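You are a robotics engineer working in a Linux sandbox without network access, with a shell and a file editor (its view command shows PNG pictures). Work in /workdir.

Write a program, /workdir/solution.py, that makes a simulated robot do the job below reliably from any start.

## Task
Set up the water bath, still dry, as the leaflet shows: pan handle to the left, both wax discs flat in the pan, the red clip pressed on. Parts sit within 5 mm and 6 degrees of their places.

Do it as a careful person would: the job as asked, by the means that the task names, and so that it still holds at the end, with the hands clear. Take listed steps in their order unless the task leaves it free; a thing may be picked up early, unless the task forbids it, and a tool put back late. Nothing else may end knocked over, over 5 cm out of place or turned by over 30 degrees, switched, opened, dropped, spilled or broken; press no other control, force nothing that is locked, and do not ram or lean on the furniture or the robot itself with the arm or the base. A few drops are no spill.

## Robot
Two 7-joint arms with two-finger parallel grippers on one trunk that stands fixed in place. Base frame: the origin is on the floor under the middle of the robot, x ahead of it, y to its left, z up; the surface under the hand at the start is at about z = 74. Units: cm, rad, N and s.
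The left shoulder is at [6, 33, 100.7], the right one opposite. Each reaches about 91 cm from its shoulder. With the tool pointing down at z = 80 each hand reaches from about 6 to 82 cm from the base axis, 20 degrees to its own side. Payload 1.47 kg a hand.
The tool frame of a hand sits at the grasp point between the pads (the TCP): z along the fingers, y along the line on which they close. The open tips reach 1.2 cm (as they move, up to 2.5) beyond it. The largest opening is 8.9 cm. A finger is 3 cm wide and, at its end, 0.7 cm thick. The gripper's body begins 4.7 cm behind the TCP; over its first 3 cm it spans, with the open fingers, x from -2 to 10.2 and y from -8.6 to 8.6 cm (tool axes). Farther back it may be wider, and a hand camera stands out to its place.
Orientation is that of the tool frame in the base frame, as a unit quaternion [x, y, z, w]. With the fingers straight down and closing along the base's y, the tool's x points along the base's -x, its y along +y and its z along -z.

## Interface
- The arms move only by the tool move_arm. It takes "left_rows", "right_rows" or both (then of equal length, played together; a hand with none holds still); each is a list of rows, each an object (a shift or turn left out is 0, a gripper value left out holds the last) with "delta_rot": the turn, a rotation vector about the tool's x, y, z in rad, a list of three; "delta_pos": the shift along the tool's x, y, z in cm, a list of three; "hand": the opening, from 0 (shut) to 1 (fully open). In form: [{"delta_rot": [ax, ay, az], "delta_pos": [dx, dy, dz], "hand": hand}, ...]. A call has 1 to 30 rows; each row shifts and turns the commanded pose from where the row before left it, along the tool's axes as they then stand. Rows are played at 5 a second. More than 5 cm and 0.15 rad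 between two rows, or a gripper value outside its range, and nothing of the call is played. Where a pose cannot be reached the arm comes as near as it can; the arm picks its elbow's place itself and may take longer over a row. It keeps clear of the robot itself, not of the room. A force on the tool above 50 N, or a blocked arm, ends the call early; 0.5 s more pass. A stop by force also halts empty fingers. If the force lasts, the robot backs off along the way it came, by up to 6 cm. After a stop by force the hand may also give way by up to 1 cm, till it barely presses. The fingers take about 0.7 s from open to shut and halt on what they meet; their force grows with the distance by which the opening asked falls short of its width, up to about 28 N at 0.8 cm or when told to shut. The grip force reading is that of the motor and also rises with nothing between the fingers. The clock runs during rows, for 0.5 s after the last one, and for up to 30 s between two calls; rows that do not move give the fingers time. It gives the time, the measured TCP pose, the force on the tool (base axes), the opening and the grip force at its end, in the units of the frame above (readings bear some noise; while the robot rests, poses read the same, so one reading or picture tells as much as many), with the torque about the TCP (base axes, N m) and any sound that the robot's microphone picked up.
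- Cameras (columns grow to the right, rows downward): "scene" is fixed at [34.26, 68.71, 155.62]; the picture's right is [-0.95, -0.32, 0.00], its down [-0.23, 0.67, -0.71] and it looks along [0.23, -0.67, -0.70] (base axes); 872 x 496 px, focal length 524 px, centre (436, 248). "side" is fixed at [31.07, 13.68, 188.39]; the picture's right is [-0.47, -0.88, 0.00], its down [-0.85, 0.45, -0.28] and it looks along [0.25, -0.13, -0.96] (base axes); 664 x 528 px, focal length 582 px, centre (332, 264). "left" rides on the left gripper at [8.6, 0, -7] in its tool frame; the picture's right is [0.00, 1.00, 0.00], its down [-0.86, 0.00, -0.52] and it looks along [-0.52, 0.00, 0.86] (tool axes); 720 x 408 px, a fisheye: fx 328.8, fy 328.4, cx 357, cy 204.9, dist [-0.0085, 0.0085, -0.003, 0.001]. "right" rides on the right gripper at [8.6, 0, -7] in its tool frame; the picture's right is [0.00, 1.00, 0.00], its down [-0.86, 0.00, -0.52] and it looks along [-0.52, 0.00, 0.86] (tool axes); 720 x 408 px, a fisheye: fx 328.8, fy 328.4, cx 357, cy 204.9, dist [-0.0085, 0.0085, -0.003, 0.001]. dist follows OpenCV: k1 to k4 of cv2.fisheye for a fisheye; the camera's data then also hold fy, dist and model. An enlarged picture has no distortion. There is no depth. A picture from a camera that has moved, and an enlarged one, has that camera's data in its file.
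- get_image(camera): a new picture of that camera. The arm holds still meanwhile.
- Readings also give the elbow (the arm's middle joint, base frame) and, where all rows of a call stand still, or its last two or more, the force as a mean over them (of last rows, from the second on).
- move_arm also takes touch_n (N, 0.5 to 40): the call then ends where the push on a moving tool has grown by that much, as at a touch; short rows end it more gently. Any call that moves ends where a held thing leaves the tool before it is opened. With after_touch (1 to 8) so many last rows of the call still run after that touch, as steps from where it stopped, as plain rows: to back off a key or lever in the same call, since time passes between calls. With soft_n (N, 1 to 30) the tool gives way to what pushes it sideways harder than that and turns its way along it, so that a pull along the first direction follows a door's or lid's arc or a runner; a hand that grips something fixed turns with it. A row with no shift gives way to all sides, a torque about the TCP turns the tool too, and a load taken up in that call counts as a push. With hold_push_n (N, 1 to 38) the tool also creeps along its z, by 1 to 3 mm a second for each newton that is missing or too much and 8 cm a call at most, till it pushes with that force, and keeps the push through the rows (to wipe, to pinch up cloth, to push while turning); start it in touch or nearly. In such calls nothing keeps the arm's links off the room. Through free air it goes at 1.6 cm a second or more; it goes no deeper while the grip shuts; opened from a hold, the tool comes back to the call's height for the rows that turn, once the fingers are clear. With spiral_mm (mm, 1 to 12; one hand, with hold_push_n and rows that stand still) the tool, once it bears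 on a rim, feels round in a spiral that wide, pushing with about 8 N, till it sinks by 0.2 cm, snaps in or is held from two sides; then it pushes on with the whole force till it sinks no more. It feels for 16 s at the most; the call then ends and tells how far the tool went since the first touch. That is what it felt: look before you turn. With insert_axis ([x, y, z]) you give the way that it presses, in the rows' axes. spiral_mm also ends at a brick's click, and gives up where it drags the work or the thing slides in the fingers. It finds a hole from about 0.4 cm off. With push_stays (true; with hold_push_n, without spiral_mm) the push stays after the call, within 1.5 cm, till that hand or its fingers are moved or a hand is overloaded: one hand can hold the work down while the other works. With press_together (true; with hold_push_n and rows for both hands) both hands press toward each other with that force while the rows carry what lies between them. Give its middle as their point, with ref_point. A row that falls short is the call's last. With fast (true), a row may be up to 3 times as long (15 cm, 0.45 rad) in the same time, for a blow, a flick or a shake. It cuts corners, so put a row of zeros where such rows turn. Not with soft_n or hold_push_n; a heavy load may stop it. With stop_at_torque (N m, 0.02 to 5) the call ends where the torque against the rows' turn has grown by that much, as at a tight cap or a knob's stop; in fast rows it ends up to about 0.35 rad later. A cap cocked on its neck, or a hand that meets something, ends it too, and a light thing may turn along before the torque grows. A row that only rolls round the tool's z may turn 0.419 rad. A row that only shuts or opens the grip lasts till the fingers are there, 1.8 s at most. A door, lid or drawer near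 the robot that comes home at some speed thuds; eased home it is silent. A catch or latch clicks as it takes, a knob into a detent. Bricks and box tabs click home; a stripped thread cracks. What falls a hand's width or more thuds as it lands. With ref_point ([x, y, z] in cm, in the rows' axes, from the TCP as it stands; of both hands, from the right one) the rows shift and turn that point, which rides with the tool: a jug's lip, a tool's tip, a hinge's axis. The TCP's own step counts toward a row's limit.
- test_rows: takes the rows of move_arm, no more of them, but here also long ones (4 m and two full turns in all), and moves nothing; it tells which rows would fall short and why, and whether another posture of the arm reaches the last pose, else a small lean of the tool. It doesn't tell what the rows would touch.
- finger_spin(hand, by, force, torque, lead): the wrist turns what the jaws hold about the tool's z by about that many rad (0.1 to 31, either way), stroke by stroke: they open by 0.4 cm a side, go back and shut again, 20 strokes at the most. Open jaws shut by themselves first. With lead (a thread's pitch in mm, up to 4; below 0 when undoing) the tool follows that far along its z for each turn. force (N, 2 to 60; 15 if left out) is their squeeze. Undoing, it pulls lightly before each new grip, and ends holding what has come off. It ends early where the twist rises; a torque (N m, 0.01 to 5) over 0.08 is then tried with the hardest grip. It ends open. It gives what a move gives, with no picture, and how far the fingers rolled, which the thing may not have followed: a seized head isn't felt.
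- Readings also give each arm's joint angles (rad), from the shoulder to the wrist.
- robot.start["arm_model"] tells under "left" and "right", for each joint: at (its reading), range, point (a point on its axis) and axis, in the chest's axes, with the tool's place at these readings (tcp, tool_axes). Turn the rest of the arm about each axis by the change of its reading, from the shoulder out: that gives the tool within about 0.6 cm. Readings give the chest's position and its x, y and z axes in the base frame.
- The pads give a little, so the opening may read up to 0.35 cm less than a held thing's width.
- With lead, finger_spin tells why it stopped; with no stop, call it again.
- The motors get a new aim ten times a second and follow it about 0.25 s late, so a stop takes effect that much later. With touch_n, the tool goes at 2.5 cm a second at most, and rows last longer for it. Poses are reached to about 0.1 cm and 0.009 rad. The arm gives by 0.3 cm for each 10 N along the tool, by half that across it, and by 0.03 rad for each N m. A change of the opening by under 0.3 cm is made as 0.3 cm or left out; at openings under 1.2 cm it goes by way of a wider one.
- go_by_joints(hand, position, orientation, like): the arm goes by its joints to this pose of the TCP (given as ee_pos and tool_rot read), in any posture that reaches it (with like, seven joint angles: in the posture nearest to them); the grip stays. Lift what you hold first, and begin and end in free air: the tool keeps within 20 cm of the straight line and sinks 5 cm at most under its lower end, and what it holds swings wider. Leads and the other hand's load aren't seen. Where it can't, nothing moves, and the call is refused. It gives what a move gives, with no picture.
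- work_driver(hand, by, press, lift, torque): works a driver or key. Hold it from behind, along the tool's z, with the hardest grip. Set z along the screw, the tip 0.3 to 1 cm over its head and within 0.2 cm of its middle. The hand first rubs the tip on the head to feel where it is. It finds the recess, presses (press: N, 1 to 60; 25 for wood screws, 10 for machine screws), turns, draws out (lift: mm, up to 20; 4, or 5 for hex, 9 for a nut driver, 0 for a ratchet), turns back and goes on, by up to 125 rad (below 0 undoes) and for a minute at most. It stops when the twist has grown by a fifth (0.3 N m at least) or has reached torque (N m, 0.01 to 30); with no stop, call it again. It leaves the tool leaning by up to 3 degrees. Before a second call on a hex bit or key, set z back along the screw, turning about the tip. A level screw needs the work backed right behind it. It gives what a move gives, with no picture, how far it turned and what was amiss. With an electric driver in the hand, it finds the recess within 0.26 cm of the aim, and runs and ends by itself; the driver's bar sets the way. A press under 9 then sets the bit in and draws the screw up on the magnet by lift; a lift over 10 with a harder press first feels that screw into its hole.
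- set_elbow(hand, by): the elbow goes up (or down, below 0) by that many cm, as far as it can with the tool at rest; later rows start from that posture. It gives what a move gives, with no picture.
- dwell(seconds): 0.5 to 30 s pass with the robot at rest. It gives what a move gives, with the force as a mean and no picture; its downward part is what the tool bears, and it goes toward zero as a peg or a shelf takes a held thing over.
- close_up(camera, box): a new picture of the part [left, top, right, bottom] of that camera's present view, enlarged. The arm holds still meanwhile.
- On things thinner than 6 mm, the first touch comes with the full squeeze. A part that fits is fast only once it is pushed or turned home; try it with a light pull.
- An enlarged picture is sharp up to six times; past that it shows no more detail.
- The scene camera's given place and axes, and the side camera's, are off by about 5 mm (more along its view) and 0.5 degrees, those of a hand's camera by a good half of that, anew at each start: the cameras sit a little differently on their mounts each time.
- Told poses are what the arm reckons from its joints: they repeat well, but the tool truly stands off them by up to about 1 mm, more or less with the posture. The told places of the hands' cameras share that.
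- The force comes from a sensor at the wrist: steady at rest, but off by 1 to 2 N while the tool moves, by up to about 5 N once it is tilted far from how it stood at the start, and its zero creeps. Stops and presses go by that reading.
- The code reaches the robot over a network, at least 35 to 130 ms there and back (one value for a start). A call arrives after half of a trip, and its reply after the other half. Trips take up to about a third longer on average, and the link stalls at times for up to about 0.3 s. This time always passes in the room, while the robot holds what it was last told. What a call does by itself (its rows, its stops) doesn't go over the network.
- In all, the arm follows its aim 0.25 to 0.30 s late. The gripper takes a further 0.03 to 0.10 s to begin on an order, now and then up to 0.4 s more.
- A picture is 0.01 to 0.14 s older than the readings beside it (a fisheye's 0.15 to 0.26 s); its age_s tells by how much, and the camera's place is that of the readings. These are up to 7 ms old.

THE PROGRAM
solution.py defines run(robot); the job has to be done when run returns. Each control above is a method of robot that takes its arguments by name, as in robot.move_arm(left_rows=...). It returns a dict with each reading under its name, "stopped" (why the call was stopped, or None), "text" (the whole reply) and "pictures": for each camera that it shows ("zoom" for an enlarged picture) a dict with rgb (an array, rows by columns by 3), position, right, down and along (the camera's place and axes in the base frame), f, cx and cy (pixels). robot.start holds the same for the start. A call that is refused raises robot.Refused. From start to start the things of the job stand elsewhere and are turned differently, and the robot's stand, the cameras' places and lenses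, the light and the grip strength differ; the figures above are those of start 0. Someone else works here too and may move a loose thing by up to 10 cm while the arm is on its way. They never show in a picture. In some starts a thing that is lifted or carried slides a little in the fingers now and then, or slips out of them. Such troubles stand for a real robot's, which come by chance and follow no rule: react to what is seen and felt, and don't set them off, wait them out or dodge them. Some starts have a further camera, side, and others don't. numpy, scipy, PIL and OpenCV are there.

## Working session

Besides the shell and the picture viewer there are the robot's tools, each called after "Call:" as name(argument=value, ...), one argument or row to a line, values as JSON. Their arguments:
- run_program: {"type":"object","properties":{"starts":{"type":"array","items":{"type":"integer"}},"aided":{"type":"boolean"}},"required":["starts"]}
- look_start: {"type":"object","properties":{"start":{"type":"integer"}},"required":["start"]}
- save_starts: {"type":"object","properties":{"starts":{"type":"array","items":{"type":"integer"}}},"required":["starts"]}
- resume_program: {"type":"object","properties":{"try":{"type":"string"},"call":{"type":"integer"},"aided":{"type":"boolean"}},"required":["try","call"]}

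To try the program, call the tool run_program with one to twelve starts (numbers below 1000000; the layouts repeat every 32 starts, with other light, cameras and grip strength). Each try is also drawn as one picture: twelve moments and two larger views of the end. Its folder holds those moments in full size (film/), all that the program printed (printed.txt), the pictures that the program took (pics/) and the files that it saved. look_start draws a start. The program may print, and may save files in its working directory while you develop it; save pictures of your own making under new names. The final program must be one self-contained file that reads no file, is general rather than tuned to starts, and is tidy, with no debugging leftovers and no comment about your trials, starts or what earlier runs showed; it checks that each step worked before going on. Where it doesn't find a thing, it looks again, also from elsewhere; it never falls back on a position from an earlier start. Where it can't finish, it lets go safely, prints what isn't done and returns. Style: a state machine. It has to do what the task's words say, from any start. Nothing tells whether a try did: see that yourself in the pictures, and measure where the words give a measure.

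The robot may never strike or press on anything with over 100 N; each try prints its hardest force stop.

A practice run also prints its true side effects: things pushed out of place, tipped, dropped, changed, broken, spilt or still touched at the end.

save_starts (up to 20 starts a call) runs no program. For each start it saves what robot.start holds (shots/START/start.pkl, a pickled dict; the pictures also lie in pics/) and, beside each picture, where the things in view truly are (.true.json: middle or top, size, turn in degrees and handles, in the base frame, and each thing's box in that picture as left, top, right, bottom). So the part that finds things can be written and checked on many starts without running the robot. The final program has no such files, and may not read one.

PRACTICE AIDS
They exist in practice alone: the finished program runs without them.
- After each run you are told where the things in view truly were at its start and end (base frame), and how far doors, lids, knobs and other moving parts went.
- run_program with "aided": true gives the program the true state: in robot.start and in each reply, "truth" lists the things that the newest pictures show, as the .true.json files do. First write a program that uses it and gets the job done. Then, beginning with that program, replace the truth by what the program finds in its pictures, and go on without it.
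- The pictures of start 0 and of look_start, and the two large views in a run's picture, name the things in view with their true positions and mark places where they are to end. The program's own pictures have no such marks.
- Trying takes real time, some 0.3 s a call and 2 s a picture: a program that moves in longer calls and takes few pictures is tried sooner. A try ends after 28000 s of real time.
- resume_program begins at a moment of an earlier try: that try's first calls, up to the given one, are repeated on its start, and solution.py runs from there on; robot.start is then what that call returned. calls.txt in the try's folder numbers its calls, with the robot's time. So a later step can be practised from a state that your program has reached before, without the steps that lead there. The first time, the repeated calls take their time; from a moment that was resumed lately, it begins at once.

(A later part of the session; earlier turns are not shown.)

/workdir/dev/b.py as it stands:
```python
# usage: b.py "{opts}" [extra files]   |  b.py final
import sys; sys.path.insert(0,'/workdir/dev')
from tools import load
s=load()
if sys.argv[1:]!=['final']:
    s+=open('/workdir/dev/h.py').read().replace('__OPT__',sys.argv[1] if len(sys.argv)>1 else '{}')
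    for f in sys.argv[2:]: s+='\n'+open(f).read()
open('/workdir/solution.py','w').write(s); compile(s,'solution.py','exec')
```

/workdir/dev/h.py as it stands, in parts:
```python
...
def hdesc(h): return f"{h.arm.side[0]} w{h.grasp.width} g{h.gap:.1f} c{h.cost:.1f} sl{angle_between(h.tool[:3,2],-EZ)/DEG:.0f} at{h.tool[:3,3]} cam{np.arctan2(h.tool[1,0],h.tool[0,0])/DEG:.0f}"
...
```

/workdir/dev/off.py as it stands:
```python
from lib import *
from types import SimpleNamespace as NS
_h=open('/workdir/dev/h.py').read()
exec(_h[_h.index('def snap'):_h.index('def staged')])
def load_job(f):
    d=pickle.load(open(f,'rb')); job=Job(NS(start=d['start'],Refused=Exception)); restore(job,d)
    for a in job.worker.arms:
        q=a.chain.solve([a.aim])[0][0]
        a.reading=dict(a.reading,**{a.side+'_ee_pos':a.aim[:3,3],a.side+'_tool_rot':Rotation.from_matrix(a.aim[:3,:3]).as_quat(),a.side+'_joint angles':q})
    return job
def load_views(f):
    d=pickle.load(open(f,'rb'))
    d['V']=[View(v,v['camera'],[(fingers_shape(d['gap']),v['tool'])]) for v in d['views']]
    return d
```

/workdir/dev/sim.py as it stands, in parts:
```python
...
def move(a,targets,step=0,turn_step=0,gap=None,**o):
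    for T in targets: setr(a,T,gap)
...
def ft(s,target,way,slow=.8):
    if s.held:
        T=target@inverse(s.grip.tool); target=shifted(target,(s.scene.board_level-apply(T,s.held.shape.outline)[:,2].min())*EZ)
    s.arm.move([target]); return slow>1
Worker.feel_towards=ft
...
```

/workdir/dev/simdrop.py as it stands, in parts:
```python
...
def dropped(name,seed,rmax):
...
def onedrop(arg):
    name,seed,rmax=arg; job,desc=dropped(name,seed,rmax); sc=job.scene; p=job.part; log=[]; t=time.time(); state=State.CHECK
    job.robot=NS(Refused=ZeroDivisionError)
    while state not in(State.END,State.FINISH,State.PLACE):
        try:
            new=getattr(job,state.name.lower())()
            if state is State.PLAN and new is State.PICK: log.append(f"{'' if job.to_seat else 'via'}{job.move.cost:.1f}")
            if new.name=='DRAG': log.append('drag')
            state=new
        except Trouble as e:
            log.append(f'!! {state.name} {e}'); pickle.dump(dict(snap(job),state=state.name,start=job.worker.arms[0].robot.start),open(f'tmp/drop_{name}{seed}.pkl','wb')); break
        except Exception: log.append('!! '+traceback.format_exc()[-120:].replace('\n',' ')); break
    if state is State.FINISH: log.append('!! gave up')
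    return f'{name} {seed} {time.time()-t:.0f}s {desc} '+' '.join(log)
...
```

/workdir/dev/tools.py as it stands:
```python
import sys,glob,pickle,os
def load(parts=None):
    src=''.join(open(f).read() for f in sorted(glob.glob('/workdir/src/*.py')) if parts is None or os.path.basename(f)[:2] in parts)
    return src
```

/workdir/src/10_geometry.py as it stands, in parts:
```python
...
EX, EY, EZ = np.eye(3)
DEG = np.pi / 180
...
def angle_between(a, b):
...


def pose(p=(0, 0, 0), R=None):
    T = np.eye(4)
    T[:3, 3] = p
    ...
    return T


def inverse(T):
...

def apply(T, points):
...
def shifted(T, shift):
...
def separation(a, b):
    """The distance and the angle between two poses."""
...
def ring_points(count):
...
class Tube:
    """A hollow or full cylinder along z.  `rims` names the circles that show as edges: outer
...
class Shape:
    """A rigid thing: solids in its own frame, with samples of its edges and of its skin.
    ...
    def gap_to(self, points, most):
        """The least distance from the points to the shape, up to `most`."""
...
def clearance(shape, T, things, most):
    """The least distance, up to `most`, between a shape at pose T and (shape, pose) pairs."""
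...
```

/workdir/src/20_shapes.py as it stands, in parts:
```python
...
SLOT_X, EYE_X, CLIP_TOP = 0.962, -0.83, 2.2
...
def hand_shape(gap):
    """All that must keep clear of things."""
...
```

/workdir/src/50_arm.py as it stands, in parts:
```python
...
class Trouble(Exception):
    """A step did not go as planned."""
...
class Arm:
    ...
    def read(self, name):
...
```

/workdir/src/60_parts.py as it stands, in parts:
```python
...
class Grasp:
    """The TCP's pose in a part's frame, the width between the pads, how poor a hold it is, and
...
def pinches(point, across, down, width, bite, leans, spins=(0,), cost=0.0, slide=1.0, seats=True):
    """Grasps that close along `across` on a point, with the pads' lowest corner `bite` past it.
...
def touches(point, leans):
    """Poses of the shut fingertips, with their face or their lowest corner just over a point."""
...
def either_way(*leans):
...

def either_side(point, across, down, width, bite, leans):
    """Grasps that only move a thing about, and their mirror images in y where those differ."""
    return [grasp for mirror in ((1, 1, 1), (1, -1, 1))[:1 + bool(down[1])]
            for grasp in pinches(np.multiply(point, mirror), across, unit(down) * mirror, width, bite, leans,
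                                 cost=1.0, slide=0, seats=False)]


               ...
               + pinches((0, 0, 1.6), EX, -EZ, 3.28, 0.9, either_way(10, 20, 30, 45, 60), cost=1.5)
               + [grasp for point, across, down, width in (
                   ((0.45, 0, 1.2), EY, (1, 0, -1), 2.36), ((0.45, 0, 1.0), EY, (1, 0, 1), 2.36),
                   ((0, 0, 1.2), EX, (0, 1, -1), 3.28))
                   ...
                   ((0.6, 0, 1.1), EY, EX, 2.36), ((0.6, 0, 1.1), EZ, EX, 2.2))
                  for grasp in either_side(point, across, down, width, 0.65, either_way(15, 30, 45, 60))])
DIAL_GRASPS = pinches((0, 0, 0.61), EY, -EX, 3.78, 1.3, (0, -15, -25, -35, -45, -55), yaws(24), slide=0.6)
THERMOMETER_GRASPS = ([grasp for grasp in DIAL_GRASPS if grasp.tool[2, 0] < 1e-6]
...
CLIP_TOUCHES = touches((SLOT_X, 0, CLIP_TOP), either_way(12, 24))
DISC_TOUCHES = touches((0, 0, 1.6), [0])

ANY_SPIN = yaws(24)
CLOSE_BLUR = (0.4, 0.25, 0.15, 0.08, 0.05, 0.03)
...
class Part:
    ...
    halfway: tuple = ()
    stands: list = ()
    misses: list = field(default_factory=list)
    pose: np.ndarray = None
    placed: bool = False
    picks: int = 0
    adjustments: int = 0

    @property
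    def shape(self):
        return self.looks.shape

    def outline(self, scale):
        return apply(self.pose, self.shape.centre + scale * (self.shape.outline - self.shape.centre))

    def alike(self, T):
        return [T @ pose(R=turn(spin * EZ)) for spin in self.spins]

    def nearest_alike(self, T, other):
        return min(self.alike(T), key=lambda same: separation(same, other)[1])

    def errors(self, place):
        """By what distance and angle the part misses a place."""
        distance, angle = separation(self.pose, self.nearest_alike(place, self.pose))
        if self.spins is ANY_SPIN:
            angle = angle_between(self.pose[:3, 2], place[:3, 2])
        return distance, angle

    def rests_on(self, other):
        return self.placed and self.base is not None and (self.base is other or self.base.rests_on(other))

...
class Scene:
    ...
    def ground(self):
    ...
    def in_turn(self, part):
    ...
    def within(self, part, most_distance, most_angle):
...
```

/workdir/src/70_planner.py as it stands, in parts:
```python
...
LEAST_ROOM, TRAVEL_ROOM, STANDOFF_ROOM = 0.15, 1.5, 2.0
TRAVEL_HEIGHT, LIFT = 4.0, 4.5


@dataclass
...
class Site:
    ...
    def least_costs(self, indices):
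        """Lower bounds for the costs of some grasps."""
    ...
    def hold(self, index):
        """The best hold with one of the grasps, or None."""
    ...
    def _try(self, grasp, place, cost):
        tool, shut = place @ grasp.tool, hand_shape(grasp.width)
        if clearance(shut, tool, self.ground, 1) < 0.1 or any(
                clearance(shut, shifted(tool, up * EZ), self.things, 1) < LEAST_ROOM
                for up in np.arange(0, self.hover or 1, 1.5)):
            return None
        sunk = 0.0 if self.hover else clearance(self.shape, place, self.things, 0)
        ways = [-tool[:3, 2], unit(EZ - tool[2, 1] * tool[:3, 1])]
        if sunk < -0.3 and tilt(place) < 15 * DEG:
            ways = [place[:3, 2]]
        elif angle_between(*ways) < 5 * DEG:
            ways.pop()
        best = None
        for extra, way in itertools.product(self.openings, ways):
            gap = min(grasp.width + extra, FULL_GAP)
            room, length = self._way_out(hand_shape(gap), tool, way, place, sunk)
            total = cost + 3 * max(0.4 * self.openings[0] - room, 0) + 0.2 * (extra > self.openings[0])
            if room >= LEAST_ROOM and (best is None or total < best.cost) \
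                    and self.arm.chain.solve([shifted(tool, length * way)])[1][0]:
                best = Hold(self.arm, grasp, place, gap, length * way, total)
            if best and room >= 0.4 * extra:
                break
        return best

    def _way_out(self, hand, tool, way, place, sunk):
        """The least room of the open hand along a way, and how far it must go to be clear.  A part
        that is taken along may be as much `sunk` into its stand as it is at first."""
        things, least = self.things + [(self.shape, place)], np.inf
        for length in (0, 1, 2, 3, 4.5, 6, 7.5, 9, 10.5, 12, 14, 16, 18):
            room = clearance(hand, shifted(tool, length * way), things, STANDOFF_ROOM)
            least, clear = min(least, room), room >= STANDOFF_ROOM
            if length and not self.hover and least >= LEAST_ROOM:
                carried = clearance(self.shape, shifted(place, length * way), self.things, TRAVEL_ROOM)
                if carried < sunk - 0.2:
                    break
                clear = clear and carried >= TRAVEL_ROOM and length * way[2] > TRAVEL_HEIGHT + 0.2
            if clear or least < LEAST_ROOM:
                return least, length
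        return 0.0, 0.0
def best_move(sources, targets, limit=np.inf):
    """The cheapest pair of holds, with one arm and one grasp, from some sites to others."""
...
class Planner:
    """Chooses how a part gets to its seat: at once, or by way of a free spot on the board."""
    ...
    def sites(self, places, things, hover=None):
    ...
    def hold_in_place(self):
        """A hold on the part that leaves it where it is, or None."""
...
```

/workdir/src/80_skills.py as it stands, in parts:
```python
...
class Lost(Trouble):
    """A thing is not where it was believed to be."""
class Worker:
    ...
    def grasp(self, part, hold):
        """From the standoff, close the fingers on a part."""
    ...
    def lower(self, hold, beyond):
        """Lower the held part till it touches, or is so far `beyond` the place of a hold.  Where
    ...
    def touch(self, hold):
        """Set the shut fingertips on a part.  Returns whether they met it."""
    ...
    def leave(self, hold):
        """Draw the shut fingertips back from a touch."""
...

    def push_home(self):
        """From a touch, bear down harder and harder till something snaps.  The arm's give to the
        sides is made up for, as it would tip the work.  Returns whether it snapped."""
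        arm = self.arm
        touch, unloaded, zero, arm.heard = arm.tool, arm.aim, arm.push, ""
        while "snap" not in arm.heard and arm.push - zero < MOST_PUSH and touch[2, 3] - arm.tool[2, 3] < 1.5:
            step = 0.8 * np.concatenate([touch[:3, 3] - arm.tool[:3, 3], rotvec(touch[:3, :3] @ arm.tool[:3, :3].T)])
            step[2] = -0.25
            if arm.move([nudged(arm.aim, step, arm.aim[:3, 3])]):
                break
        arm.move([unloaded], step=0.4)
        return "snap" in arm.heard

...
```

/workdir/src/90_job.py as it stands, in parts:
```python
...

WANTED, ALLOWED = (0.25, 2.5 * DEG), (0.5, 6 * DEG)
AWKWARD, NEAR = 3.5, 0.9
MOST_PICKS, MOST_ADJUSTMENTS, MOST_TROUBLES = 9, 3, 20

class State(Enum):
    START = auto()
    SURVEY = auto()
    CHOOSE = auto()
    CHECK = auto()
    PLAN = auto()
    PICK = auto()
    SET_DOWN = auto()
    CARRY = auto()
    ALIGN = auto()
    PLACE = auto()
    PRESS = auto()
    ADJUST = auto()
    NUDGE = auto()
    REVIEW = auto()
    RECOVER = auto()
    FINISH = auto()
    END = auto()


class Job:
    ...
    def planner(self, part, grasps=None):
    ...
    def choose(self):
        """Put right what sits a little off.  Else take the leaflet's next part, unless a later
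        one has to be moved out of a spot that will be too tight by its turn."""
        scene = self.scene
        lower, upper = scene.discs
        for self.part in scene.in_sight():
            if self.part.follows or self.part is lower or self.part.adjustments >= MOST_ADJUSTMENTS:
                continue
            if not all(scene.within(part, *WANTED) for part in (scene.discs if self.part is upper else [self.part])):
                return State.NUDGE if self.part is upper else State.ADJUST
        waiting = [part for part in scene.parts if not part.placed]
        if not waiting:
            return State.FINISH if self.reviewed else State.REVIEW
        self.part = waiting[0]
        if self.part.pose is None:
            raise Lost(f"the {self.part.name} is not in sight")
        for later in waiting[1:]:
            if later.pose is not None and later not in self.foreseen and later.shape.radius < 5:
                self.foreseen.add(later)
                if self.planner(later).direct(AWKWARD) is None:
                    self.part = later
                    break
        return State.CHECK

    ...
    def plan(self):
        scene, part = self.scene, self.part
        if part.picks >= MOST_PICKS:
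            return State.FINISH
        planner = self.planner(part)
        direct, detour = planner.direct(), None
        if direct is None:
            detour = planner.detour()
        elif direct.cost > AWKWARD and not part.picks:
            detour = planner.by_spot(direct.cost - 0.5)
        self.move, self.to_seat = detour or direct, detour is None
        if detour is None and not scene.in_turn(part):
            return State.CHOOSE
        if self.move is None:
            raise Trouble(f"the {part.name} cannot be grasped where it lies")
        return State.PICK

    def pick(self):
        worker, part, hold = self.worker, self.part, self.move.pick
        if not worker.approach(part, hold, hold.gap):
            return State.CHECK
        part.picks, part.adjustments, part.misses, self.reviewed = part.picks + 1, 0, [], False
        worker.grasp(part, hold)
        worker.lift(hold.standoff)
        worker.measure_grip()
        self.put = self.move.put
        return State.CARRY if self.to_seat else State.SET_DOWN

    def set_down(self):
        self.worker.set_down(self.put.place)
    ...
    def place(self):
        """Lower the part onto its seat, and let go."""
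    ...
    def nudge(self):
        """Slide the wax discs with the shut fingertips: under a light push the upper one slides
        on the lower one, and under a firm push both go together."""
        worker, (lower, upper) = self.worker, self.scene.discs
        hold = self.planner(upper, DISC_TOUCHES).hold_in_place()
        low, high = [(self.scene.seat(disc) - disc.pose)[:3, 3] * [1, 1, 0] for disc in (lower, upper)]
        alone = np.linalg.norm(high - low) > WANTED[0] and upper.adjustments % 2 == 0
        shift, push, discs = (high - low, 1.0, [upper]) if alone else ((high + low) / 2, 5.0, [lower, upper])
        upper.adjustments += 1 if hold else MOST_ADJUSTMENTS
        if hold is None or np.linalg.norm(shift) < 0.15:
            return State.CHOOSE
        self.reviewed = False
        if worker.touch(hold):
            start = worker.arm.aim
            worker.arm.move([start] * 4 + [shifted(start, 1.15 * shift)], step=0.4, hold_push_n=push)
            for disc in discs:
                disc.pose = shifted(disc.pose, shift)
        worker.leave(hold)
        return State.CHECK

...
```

```bash
cd /workdir; for s in 9 11 18 19; do echo == $s; grep -E 'measure_grip|left the tool|PICK' runs/039_start$s/dev.txt | grep -v '!!' | sed -E 's/ at \[.*//; s/\[[0-9. ]*\] [0-9]+ d/d/; s/; the commanded.*got//; s/w[0-9]+ cpu[0-9]+//' | awk '/measure_grip/{ n=split($0,a,/[][]/); split(a[2],v," "); m=0; for(i=1;i<=3;i++) if (v[i]>0.12||v[i]<-0.12) m=1; for(i=4;i<=6;i++) if (v[i]>3.5||v[i]<-3.5) m=1; if(!m) next} {print}' | cut -c1-150; done
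```

```text
== 9
#44 t76  PICK lower wax disc
  #54 measure_grip lower wax disc 0.81 d [ 0.15  0.01 -0.08  0.23 -0.2   0.  ]
#68 t129  PICK thermometer
#95 t191  PICK pot
  #106 measure_grip pot 0.72 d [-0.16 -0.06 -0.07 -0.35 -0.07 -0.4 ]
  #110 measure_grip pot 0.72 d [-0.16 -0.03 -0.06  0.12  0.07 -1.38]
  #139 measure_grip pot 0.71 d [ 0.02 -0.05 -0.2  -0.22 -0.26 -0.11]
#157 t291  PICK trivet
#196 t364  PICK collar
   #205 move_arm stop: stopped in row 6 (right hand): the held thing left the tool; the commanded pose is now the measured one [] [ 0.6 -0.1  0. ]
#251 t462  PICK collar
#286 t519  PICK pan
  #296 measure_grip pan 0.83 d [-0.03  0.11 -0.25  0.38  0.52 -0.76]
#327 t603  PICK lower wax disc
  #337 measure_grip lower wax disc 0.87 d [ 0.07  0.   -0.17  0.02 -0.17  0.  ]
#359 t662  PICK upper wax disc
  #369 measure_grip upper wax disc 0.8 d [ 0.09 -0.   -0.14 -0.05 -0.05 -0.  ]
#428 t780  PICK clip
  #440 measure_grip clip 0.78 d [  1.3   -0.02   0.38  -0.35 -25.4   -0.54]
   #441 move_arm stop: stopped in row 6 (right hand): the held thing left the tool; the commanded pose is now the measured one ['heard: thud'] [ 0.3 -
  #516 measure_grip pan 0.79 d [ 0.06 -0.12 -0.16  0.09  0.14 -0.9 ]
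== 11
#44 t76  PICK upper wax disc
#67 t129  PICK clip
  #77 measure_grip clip 0.84 d [ 0.07 -0.03 -0.16 -0.31 -0.52  0.02]
#89 t169  PICK thermometer
#113 t222  PICK pot
#149 t278  PICK trivet
#188 t350  PICK collar
   #197 move_arm stop: stopped in row 6 (right hand): the held thing left the tool; the commanded pose is now the measured one [] [ 0.1 -0.5 -0.1]
#242 t446  PICK collar
  #253 measure_grip collar 0.85 d [ 0.03 -0.   -0.16 -0.13  0.08 -0.21]
#280 t508  PICK pan
  #293 measure_grip pan 0.81 d [ 0.25 -0.02 -0.25  0.26 -0.58 -3.23]
  #305 measure_grip pan 0.84 d [ 0.01 -0.01 -0.45 -0.04 -0.11 -0.14]
#323 t583  PICK lower wax disc
#356 t641  PICK upper wax disc
#392 t702  PICK clip
  #402 measure_grip clip 0.83 d [ 0.14 -0.02 -0.08 -0.6   0.5   0.22]
  #406 measure_grip clip 0.84 d [-0.09  0.01 -0.16  0.32  2.52 -0.01]
#497 t846  PICK thermometer
== 18
#43 t70  PICK thermometer
  #55 measure_grip thermometer 0.87 d [ 0.24  0.03 -0.25 -0.01 -1.77  0.03]
#67 t128  PICK pot
#102 t186  PICK trivet
#143 t269  PICK collar
   #151 move_arm stop: stopped in row 6 (right hand): the held thing left the tool; the commanded pose is now the measured one [] [-0.1 -0.2 -0.3]
#196 t370  PICK collar
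#232 t431  PICK pan
#269 t503  PICK lower wax disc
  #280 measure_grip lower wax disc 0.86 d [ 0.06  0.01 -0.18  0.2  -0.39  0.03]
#302 t565  PICK upper wax disc
#354 t667  PICK clip
   #362 move_arm stop: stopped in row 6 (right hand): the held thing left the tool; the commanded pose is now the measured one [] [-0.2 -0.1  0.1]
#413 t779  PICK clip
  #423 measure_grip clip 0.87 d [ 0.15  0.01 -0.1   0.28  0.27 -0.18]
   #424 move_arm stop: stopped in row 4 (right hand): the held thing left the tool; the commanded pose is now the measured one [] [0.3 0.5 0.3]
#573 t1082  PICK clip
  #584 measure_grip clip 0.89 d [ 0.19 -0.04 -0.23 -1.38  0.3  -1.22]
   #585 move_arm stop: stopped in row 3 (left hand): the held thing left the tool; the commanded pose is now the measured one [] [ 1.  -0.6  0.3]
== 19
#42 t78  PICK upper wax disc
#64 t121  PICK clip
#85 t159  PICK thermometer
#121 t239  PICK thermometer
  #133 measure_grip thermometer 0.87 d [ 0.22 -0.01 -0.24  0.08 -1.98 -0.21]
#147 t301  PICK pot
  #158 measure_grip pot 0.75 d [ 0.1  -0.08 -0.14 -0.32 -0.15 -0.28]
#184 t358  PICK trivet
#221 t427  PICK collar
   #232 move_arm stop: stopped in row 7 (right hand): the held thing left the tool; the commanded pose is now the measured one [] [ 0.5 -0.1  0. ]
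#273 t511  PICK collar
#309 t570  PICK pan
   #317 move_arm stop: stopped in row 8 (right hand): the held thing left the tool; the commanded pose is now the measured one [] [ 1.2 -0.9  0. ]
```

```bash
cd /workdir; cat > dev/why.py <<'E'
# why.py state.pkl : which source holds exist
import sys; sys.path.insert(0,'/workdir/dev')
from off import *
for f in sys.argv[1:]:
    job=load_job(f); sc=job.scene; p=job.part; pl=job.planner(p); W=inverse(sc.warmer.pose)
    print(f,p.name,'at',apply(W@p.pose,p.shape.centre).round(1),'up',p.pose[2,:3].round(2),'sunk',round(clearance(p.shape,p.pose,pl.now,0),2))
    for s in pl.sources:
        c=s.least_costs(range(len(s.grasps))); idx=np.flatnonzero(np.isfinite(c))
        g=[clearance(hand_shape(s.grasps[i].width),p.pose@s.grasps[i].tool,s.ground,1)>=0.1 for i in idx]
        r=np.array([clearance(hand_shape(s.grasps[i].width),p.pose@s.grasps[i].tool,s.things,1) for i in idx])
        ok=[i for i in idx if s.hold(i)]
        print('  ',s.arm.side,'reach',len(idx),'ground',sum(g),'shut',int(np.sum((r>=.15)&g)),'best room',r[g].max().round(2) if any(g) else None,'holds',len(ok))
    print('   touch',bool(job.planner(p,touches(np.zeros(3),[0])).hold_in_place()))
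E
python3 dev/why.py tmp/drop_clip*.pkl runs/039_start9/s564_PLAN.pkl runs/039_start18/s632_PLAN.pkl | grep -v touch
```

```text
tmp/drop_clip1.pkl clip at [ 4.2 13.2  1.1] up [ 0.  0. -1.] sunk 0
   left reach 26 ground 14 shut 0 best room -1.78 holds 0
   right reach 3 ground 3 shut 0 best room -0.85 holds 0
tmp/drop_clip11.pkl clip at [ 0.4  1.8 12.5] up [-0.  1.  0.] sunk 0
   left reach 25 ground 25 shut 0 best room 0.12 holds 0
   right reach 4 ground 4 shut 0 best room -0.35 holds 0
tmp/drop_clip13.pkl clip at [ 0.8 11.5  1.6] up [-1.  0.  0.] sunk 0
   left reach 32 ground 16 shut 0 best room -0.92 holds 0
   right reach 6 ground 4 shut 0 best room -3.28 holds 0
tmp/drop_clip20.pkl clip at [-9.9  4.3  1.1] up [-0. -0. -1.] sunk 0
   left reach 38 ground 28 shut 0 best room -0.38 holds 0
   right reach 3 ground 3 shut 0 best room -3.21 holds 0
tmp/drop_clip27.pkl clip at [-0.2 -0.1 12.4] up [-0.  0. -1.] sunk 0
   left reach 26 ground 26 shut 4 best room 0.31 holds 0
   right reach 5 ground 5 shut 0 best room -0.01 holds 0
tmp/drop_clip32.pkl clip at [-0.5  0.6 12.2] up [0.47 0.   0.88] sunk 0
   left reach 9 ground 9 shut 1 best room 0.3 holds 0
   right reach 30 ground 30 shut 4 best room 0.37 holds 0
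tmp/drop_clip5.pkl clip at [-3.3 13.7  1.2] up [ 0. -1. -0.] sunk 0
   left reach 8 ground 5 shut 0 best room -3.06 holds 0Traceback (most recent call last):
  File "/workdir/dev/why.py", line 12, in <module>
    print('  ',s.arm.side,'reach',len(idx),'ground',sum(g),'shut',int(np.sum((r>=.15)&g)),'best room',r[g].max().round(2) if any(g) else None,'holds',len(ok))
                                                                             ~~~~~~~~^~
TypeError: ufunc 'bitwise_and' not supported for the input types, and the inputs could not be safely coerced to any supported types according to the casting rule ''safe''
```

```bash
cd /workdir; sed -i 's/g=\[clearance(hand_shape(s.grasps\[i\].width),p.pose@s.grasps\[i\].tool,s.ground,1)>=0.1 for i in idx\]/g=np.array([clearance(hand_shape(s.grasps[i].width),p.pose@s.grasps[i].tool,s.ground,1)>=0.1 for i in idx],bool)/; /touch/d' dev/why.py; python3 dev/why.py tmp/drop_clip9.pkl runs/039_start9/s564_PLAN.pkl runs/039_start18/s632_PLAN.pkl; python3 - <<'E'
import sys; sys.path.insert(0,'/workdir/dev')
from off import *
import time
for f in ['runs/039_start9/s564_PLAN.pkl','runs/039_start18/s632_PLAN.pkl']:
    job=load_job(f); print(job.scene.warmer.pose[:3,3]); t=time.time()
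    try: print(job.plan(),job.to_seat,job.move.cost,hdesc(job.move.pick),hdesc(job.move.put),time.time()-t)
    except Trouble as e: print(e)
E
```

```text
tmp/drop_clip9.pkl clip at [ 5.9  1.9 13.8] up [-1. -0. -0.] sunk 0
   left reach 24 ground 24 shut 0 best room -0.09 holds 0
   right reach 27 ground 27 shut 0 best room 0.1 holds 0
runs/039_start9/s564_PLAN.pkl clip at [10.8 -2.8  1.2] up [ 0.25  0.97 -0.01] sunk 0
   left reach 30 ground 8 shut 3 best room 0.5 holds 1
   right reach 30 ground 10 shut 4 best room 1.0 holds 2
runs/039_start18/s632_PLAN.pkl clip at [ 19.7 -19.7  -0.1] up [0.25 0.97 0.  ] sunk 0
   left reach 7 ground 5 shut 5 best room 1 holds 5
   right reach 63 ground 16 shut 16 best room 1.0 holds 16
[62.967  2.969 75.42 ]
State.PICK False 3.3505012808502457 r w3.28 g4.9 c0.7 sl33 at[60.85  -9.581 79.578] cam-103 r w3.28 g4.0 c0.5 sl33 at[ 48.297 -12.277  79.486] cam122 4.573512077331543
[62.995 -6.985 75.301]
State.PICK False 4.9291538112345386 r w2.2 g3.8 c1.3 sl45 at[ 44.677 -28.034  77.888] cam136 r w2.2 g2.9 c1.4 sl60 at[ 47.794 -29.176  78.141] cam-135 2.010178565979004
```

```bash
cd /workdir; ls runs/039_start18/ | grep -v pkl | head -5; ls runs/039_start18/film | head -20; ls runs/039_start18/*.png runs/*.png 2>/dev/null | head; ls runs/039_start18/v6*.jpg runs/039_start9/v5[56]*.jpg
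```

```text
calls.txt
dev.txt
film
film.png
joints.txt
00_0s.png
01_36s.png
02_87s.png
03_126s.png
04_185s.png
05_259s.png
06_424s.png
07_590s.png
08_776s.png
09_909s.png
10_1063s.png
11_1233s.png
runs/039_start18/film.png
runs/039_start18/v613_insp_colla.jpg
runs/039_start18/v619_insp_pan.jpg
runs/039_start18/v626_insp_upper.jpg
runs/039_start18/v632_insp_clip.jpg
runs/039_start9/v555_insp_upper.jpg
runs/039_start9/v564_insp_clip.jpg
```

```bash
cd /workdir; cp -r src tmp/src_bak5; cat > tmp/e4.py <<'E'
import sys; sys.path.insert(0,'dev'); from ed import sub
sub('60','''DISC_TOUCHES = touches((0, 0, 1.6), [0])
''','''DISC_TOUCHES = touches((0, 0, 1.6), [0])
TOP_TOUCHES = touches(np.zeros(3), either_way(15, 30, 45, 60))
''')
sub('60','''                  for grasp in either_side(point, across, down, width, 0.65, either_way(15, 30, 45, 60))])''',
'''                  for grasp in either_side(point, across, down, width, 0.65, either_way(15, 30, 45, 60))
                  + either_side(point, across, down, width, -0.1, [0], 2.0)])''')
sub('60','def either_side(point, across, down, width, bite, leans):','def either_side(point, across, down, width, bite, leans, cost=1.0):')
sub('60','cost=1.0, slide=0, seats=False)]','cost=cost, slide=0, seats=False)]')
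sub('60','''               + [grasp for point, across, down, width in (
                   ((0.45, 0, 1.2), EY, (1, 0, -1), 2.36),''','''               + pinches((SLOT_X, 0, 1.5), EY, -EZ, 2.36, 0.2, either_way(30), cost=2.0, slide=0, seats=False)
               + [grasp for point, across, down, width in (
                   ((0.45, 0, 1.2), EY, (1, 0, -1), 2.36),''')
sub('70','''TRAVEL_HEIGHT, LIFT = 4.0, 4.5
''','''TRAVEL_HEIGHT, LIFT = 4.0, 4.5
HEADROOM = Shape([Tube(0, 0.2, 1, 16)])
''')
sub('70','''        return None


class NoWay''','''        return None

    def slides(self):
        """The level shifts over which the part can slide without meeting a thing or falling."""
        part, under = self.part, self.now + self.scene.ground()
        foot = part.top - (np.ptp(part.outline(1)[:, 2]) + 0.5) * EZ
        least = min(clearance(part.shape, shifted(part.pose, 0.5 * EZ), self.now, 1), 0.3) - 0.1
        for way in ring_points(12):
            for shift in np.outer(np.arange(0.7, 13, 0.7), way):
                if clearance(part.shape, shifted(part.pose, shift + 0.5 * EZ), self.now, 1) < least or all(
                        shape.gap_to(apply(inverse(T), [foot + shift]), 1) > 0.3 for shape, T in under):
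                    break
                yield shift

    def drag(self):
        """Fingertips on top of the part, before and after they draw it to more room; or None."""
        part = self.part

        def worth(shift):
            return clearance(HEADROOM, pose(part.top + shift), self.now, 9) - 0.15 * np.linalg.norm(shift)

        tips = [Grasp(inverse(part.pose) @ shifted(tip.tool, part.top), 0, tip.cost) for tip in TOP_TOUCHES]
        planner = Planner(self.scene, self.arms, part, tips)
        sources, least = planner.sites([part.pose], self.now, 1.0), worth(np.zeros(3)) + 0.2
        for shift in sorted(self.slides(), key=worth, reverse=True)[:24]:
            move = worth(shift) > least and best_move(sources, planner.sites([shifted(part.pose, shift)], self.now, 1.0))
            if move and all(clearance(hand_shape(0), shifted(move.pick.tool, share * shift), self.now, 1) > LEAST_ROOM
                            for share in np.linspace(0, 1, 8)):
                return move
        return None


class NoWay''')
sub('60','''    def alike(self, T):''','''    @property
    def top(self):
        """The point over its middle that is as high as the part."""
        return np.append(apply(self.pose, self.shape.centre)[:2], self.outline(1)[:, 2].max())

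    def alike(self, T):''')
sub('60','''        if self.spins is ANY_SPIN:
            angle = angle_between(self.pose[:3, 2], place[:3, 2])
        return distance, angle
''','''        if self.spins is ANY_SPIN:
            angle = angle_between(self.pose[:3, 2], place[:3, 2])
        elif len(self.spins) == 1:
            distance = max(distance, np.linalg.norm(apply(self.pose, self.shape.centre) - apply(place, self.shape.centre)))
        return distance, angle
''')
sub('80','''    def push_home(self):''','''    def slide(self, hold, shift, push):
        """Set the shut fingertips on a part and draw it along.  Returns whether they met it."""
        met = self.touch(hold)
        if met:
            self.arm.move([self.arm.aim] * 4 + [shifted(self.arm.aim, shift)], step=0.4, hold_push_n=push)
        return met

    def push_home(self):''')
sub('90','''        if worker.touch(hold):
            start = worker.arm.aim
            worker.arm.move([start] * 4 + [shifted(start, 1.15 * shift)], step=0.4, hold_push_n=push)
            for disc in discs:''','''        if worker.slide(hold, 1.15 * shift, push):
            for disc in discs:''')
sub('90','''    PICK = auto()
''','''    DRAG = auto()
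    PICK = auto()
''')
sub('90','''        if detour is None and not scene.in_turn(part):
            return State.CHOOSE
        if self.move is None:
            raise Trouble(f"the {part.name} cannot be grasped where it lies")
        return State.PICK
''','''        if detour is None and not scene.in_turn(part):
            return State.CHOOSE
        return State.PICK if self.move else State.DRAG

    def drag(self):
        """Draw a part out of a spot that is too tight for any grasp."""
        worker, part = self.worker, self.part
        part.picks += 1
        move = self.planner(part).drag()
        if move is None:
            raise Trouble(f"the {part.name} cannot be grasped where it lies")
        met = worker.slide(move.pick, (move.put.place - part.pose)[:3, 3], 3.0)
        worker.leave(move.put if met else move.pick)
        if not met:
            raise Lost(f"the fingertips missed the {part.name}")
        part.pose = move.put.place
        return State.CHECK
''')
sub('90','''WANTED, ALLOWED = (0.25, 2.5 * DEG), (0.5, 6 * DEG)
AWKWARD, NEAR = 3.5, 0.9
MOST_PICKS, MOST_ADJUSTMENTS, MOST_TROUBLES = 9, 3, 20''','''WANTED, ENOUGH, ALLOWED = (0.27, 2.5 * DEG), (0.38, 4.5 * DEG), (0.5, 6 * DEG)
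AWKWARD, NEAR = 3.5, 0.9
MOST_PICKS, MOST_ADJUSTMENTS, MOST_TROUBLES = 14, 8, 24''')
sub('90','''            if not all(scene.within(part, *WANTED) for part in''','''            limits = WANTED if self.part.adjustments < 3 else ENOUGH
            if not all(scene.within(part, *limits) for part in''')
E
python3 tmp/e4.py; python3 - <<'E'
s=open('/workdir/dev/sim.py').read()
s=s.replace("s.arm.move([target]); return slow>1","s.arm.move([target]); return slow>1")
open('/workdir/dev/sim.py','w').write(s)
s=open('/workdir/dev/simdrop.py').read()
s=s.replace("while state not in(State.END,State.FINISH,State.PLACE):","while state not in(State.END,State.FINISH,State.PLACE,State.ALIGN) and not p.placed:")
open('/workdir/dev/simdrop.py','w').write(s)
E
for p in clip upper; do timeout 280 python3 dev/simdrop.py $p 0 50 18 > tmp/drop_$p.txt; grep -c . tmp/drop_$p.txt; grep -E '!!|drag' tmp/drop_$p.txt | cut -c1-170; done
```

```text
50
clip 1 7s st5 r15.4 at[ 5.9 14.3] h0.0 drag drag !! DRAG the clip cannot be grasped where it lies
clip 5 3s st2 r11.5 at[-2.7 11.2] h-0.0 drag !! DRAG the clip cannot be grasped where it lies
clip 4 11s st4 r6.9 at[4.4 5.2] h12.1 drag via1.6 via1.8 0.3
clip 7 11s st4 r14.7 at[14.2  3.9] h-0.0 drag via1.0 via1.8 0.2
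clip 15 15s st3 r1.7 at[-1.1 -1.3] h11.3 drag via3.4 via2.2 via2.0 0.2
clip 16 120s st1 r16.9 at[-16.8   1.7] h-0.0 via1.9 via1.9 via1.9 via2.0 via2.0 via2.0 via2.0 via2.0 via2.0 via2.0 via2.0 via2.0 via2.0 !! gave up
clip 34 6s st5 r1.6 at[1.  1.2] h11.4 drag 2.5
clip 47 3s st0 r10.3 at[-4.9  9. ] h0.0 drag !! DRAG the clip cannot be grasped where it lies
50
upper 1 9s st6 r15.4 at[ 5.9 14.3] h0.0 drag drag drag !! DRAG the upper wax disc cannot be grasped where it lies
upper 5 2s st3 r11.5 at[-2.7 11.2] h-0.0 drag !! DRAG the upper wax disc cannot be grasped where it lies
upper 12 21s st6 r13.2 at[ -4.1 -12.5] h-0.0 via1.1 drag !! DRAG the upper wax disc cannot be grasped where it lies
upper 17 11s st6 r10.8 at[10.6 -1.9] h0.0 drag via2.4 0.1
upper 22 22s st6 r11.6 at[-9.8 -6.2] h-0.0 drag via1.0 via1.6 0.2
upper 31 22s st6 r12.2 at[ -6.4 -10.4] h0.0 via1.5 drag !! DRAG the upper wax disc cannot be grasped where it lies
upper 41 4s st5 r13.1 at[-1.8 13. ] h0.0 drag 0.5
```

```bash
cd /workdir; cat > tmp/dbg2.py <<'E'
import sys; sys.path.insert(0,'/workdir/dev')
from simdrop import *
name,seed=sys.argv[1],int(sys.argv[2])
job,d=dropped(name,seed,18); sc=job.scene; p=job.part; W=inverse(sc.warmer.pose); state=State.CHECK; job.robot=NS(Refused=ZeroDivisionError); n=0
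while state not in(State.END,State.FINISH,State.PLACE,State.ALIGN) and n<4:
    if state is State.PLAN: n+=1; print('at',apply(W@p.pose,p.shape.centre).round(1),'up',p.pose[2,:3].round(2))
    new=getattr(job,state.name.lower())()
    if state is State.PLAN and job.move: print('   ',hdesc(job.move.pick),'->',hdesc(job.move.put),apply(W@job.move.put.place,p.shape.centre).round(1),job.move.put.place[2,:3].round(2))
    state=new
E
python3 tmp/dbg2.py clip 16 2>&1 | tail -12; python3 tmp/dbg2.py upper 12 2>&1 | grep -v '^  File' | tail
```

```text
at [-16.8   1.7   1.2] up [-0.  1.  0.]
    l w2.2 g3.8 c0.1 sl30 at[65.163 11.952 78.659] cam76 -> l w2.2 g2.9 c0.2 sl30 at[60.096  7.846 78.659] cam-149 [-16.   -1.    1.2] [-0.  1. -0.]
at [-16.    3.    1.2] up [-0.  1.  0.]
    l w2.2 g3.8 c0.1 sl30 at[66.475 11.164 78.659] cam76 -> l w2.2 g2.9 c0.2 sl30 at[60.096  7.845 78.659] cam-149 [-16.   -1.    1.2] [-0.  1. -0.]
at [-16.    3.    1.2] up [-0.  1.  0.]
    l w2.2 g3.8 c0.1 sl30 at[66.474 11.164 78.659] cam76 -> l w2.2 g2.9 c0.2 sl30 at[60.097  7.844 78.659] cam-148 [-16.   -1.    1.2] [-0.  1. -0.]
at [-16.    3.    1.2] up [-0.  1.  0.]
    l w2.2 g3.8 c0.1 sl30 at[66.473 11.165 78.659] cam77 -> l w2.2 g2.9 c0.2 sl30 at[60.097  7.844 78.659] cam-148 [-16.   -1.    1.2] [-0.  1.  0.]
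at [ -4.1 -12.5   2.6] up [-1.  0. -0.]
    l w1.6 g3.2 c0.1 sl30 at[49.578  6.542 79.701] cam38 -> l w1.6 g2.3 c0.0 sl0 at[ 49.998 -12.945  79.963] cam-52 [ 16.  -13.    2.6] [-0.87 -0.5  -0.  ]
at [ 16.  -13.    2.6] up [-0.87 -0.5  -0.  ]
Traceback (most recent call last):
lib.Trouble: the upper wax disc cannot be grasped where it lies
```

```bash
cd /workdir; python3 - <<'E'
import sys; sys.path.insert(0,'dev'); from ed import sub
sub('90','''        self.worker.set_down(self.put.place)
        return State.CHOOSE''','''        self.worker.set_down(self.put.place)
        if separation(self.part.pose, self.put.place)[0] > 2.0:
            self.move.pick.grasp.cost += 1.0
        return State.CHOOSE''')
E
timeout 100 python3 dev/simdrop.py clip 16,16 18 | head -1 | cut -c1-200; timeout 470 python3 dev/sim.py 0 24 | cut -c1-200
```

```text
clip 16 14s st3 r13.9 at[-8.4 11.1] h-0.0 via2.8 via2.1 via1.9 0.0
0 22s 
1 29s via therm:1.8
2 37s via therm:0.3
3 37s via therm:0.4
4 23s 
5 38s via lower:0.2
6 28s via clip:0.0
8 30s via clip:1.6
7 43s via lower:1.1 via therm:0.0
9 39s via therm:0.0
10 40s via therm:1.7
12 34s via therm:0.1
11 45s via lower:0.0 via clip:0.2 via therm:0.0
13 25s 
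14 24s 
16 32s via therm:0.3
15 37s via upper:1.0 via therm:0.0
17 24s 
18 22s 
19 29s via clip:1.7
20 35s via clip:3.1 via therm:0.3
21 34s via clip:0.0 via therm:2.2
22 33s via therm:1.8
23 27s Traceback (most recent call last):
  File "/workdir/dev/simdrop.py", line 47, in <module>
    for l in P.imap_unordered(onedrop,[(sys.argv[1],s,float(sys.argv[4]) if len(sys.argv)>4 else 24) for s in seeds]): print(l,flush=True)
                                                                                                                       ~~~~~^^^^^^^^^^^^^^
BrokenPipeError: [Errno 32] Broken pipe
Exception ignored on flushing sys.stdout:
BrokenPipeError: [Errno 32] Broken pipe
```

```bash
cd /workdir; timeout 200 python3 dev/simdrop.py clip 16, x 18 | cut -c1-200; python3 dev/b.py "{}"
```

```text
clip 16 28s st1 r16.9 at[-16.8   1.7] h-0.0 via1.9 via2.8 via1.0 via2.3 1.8
```

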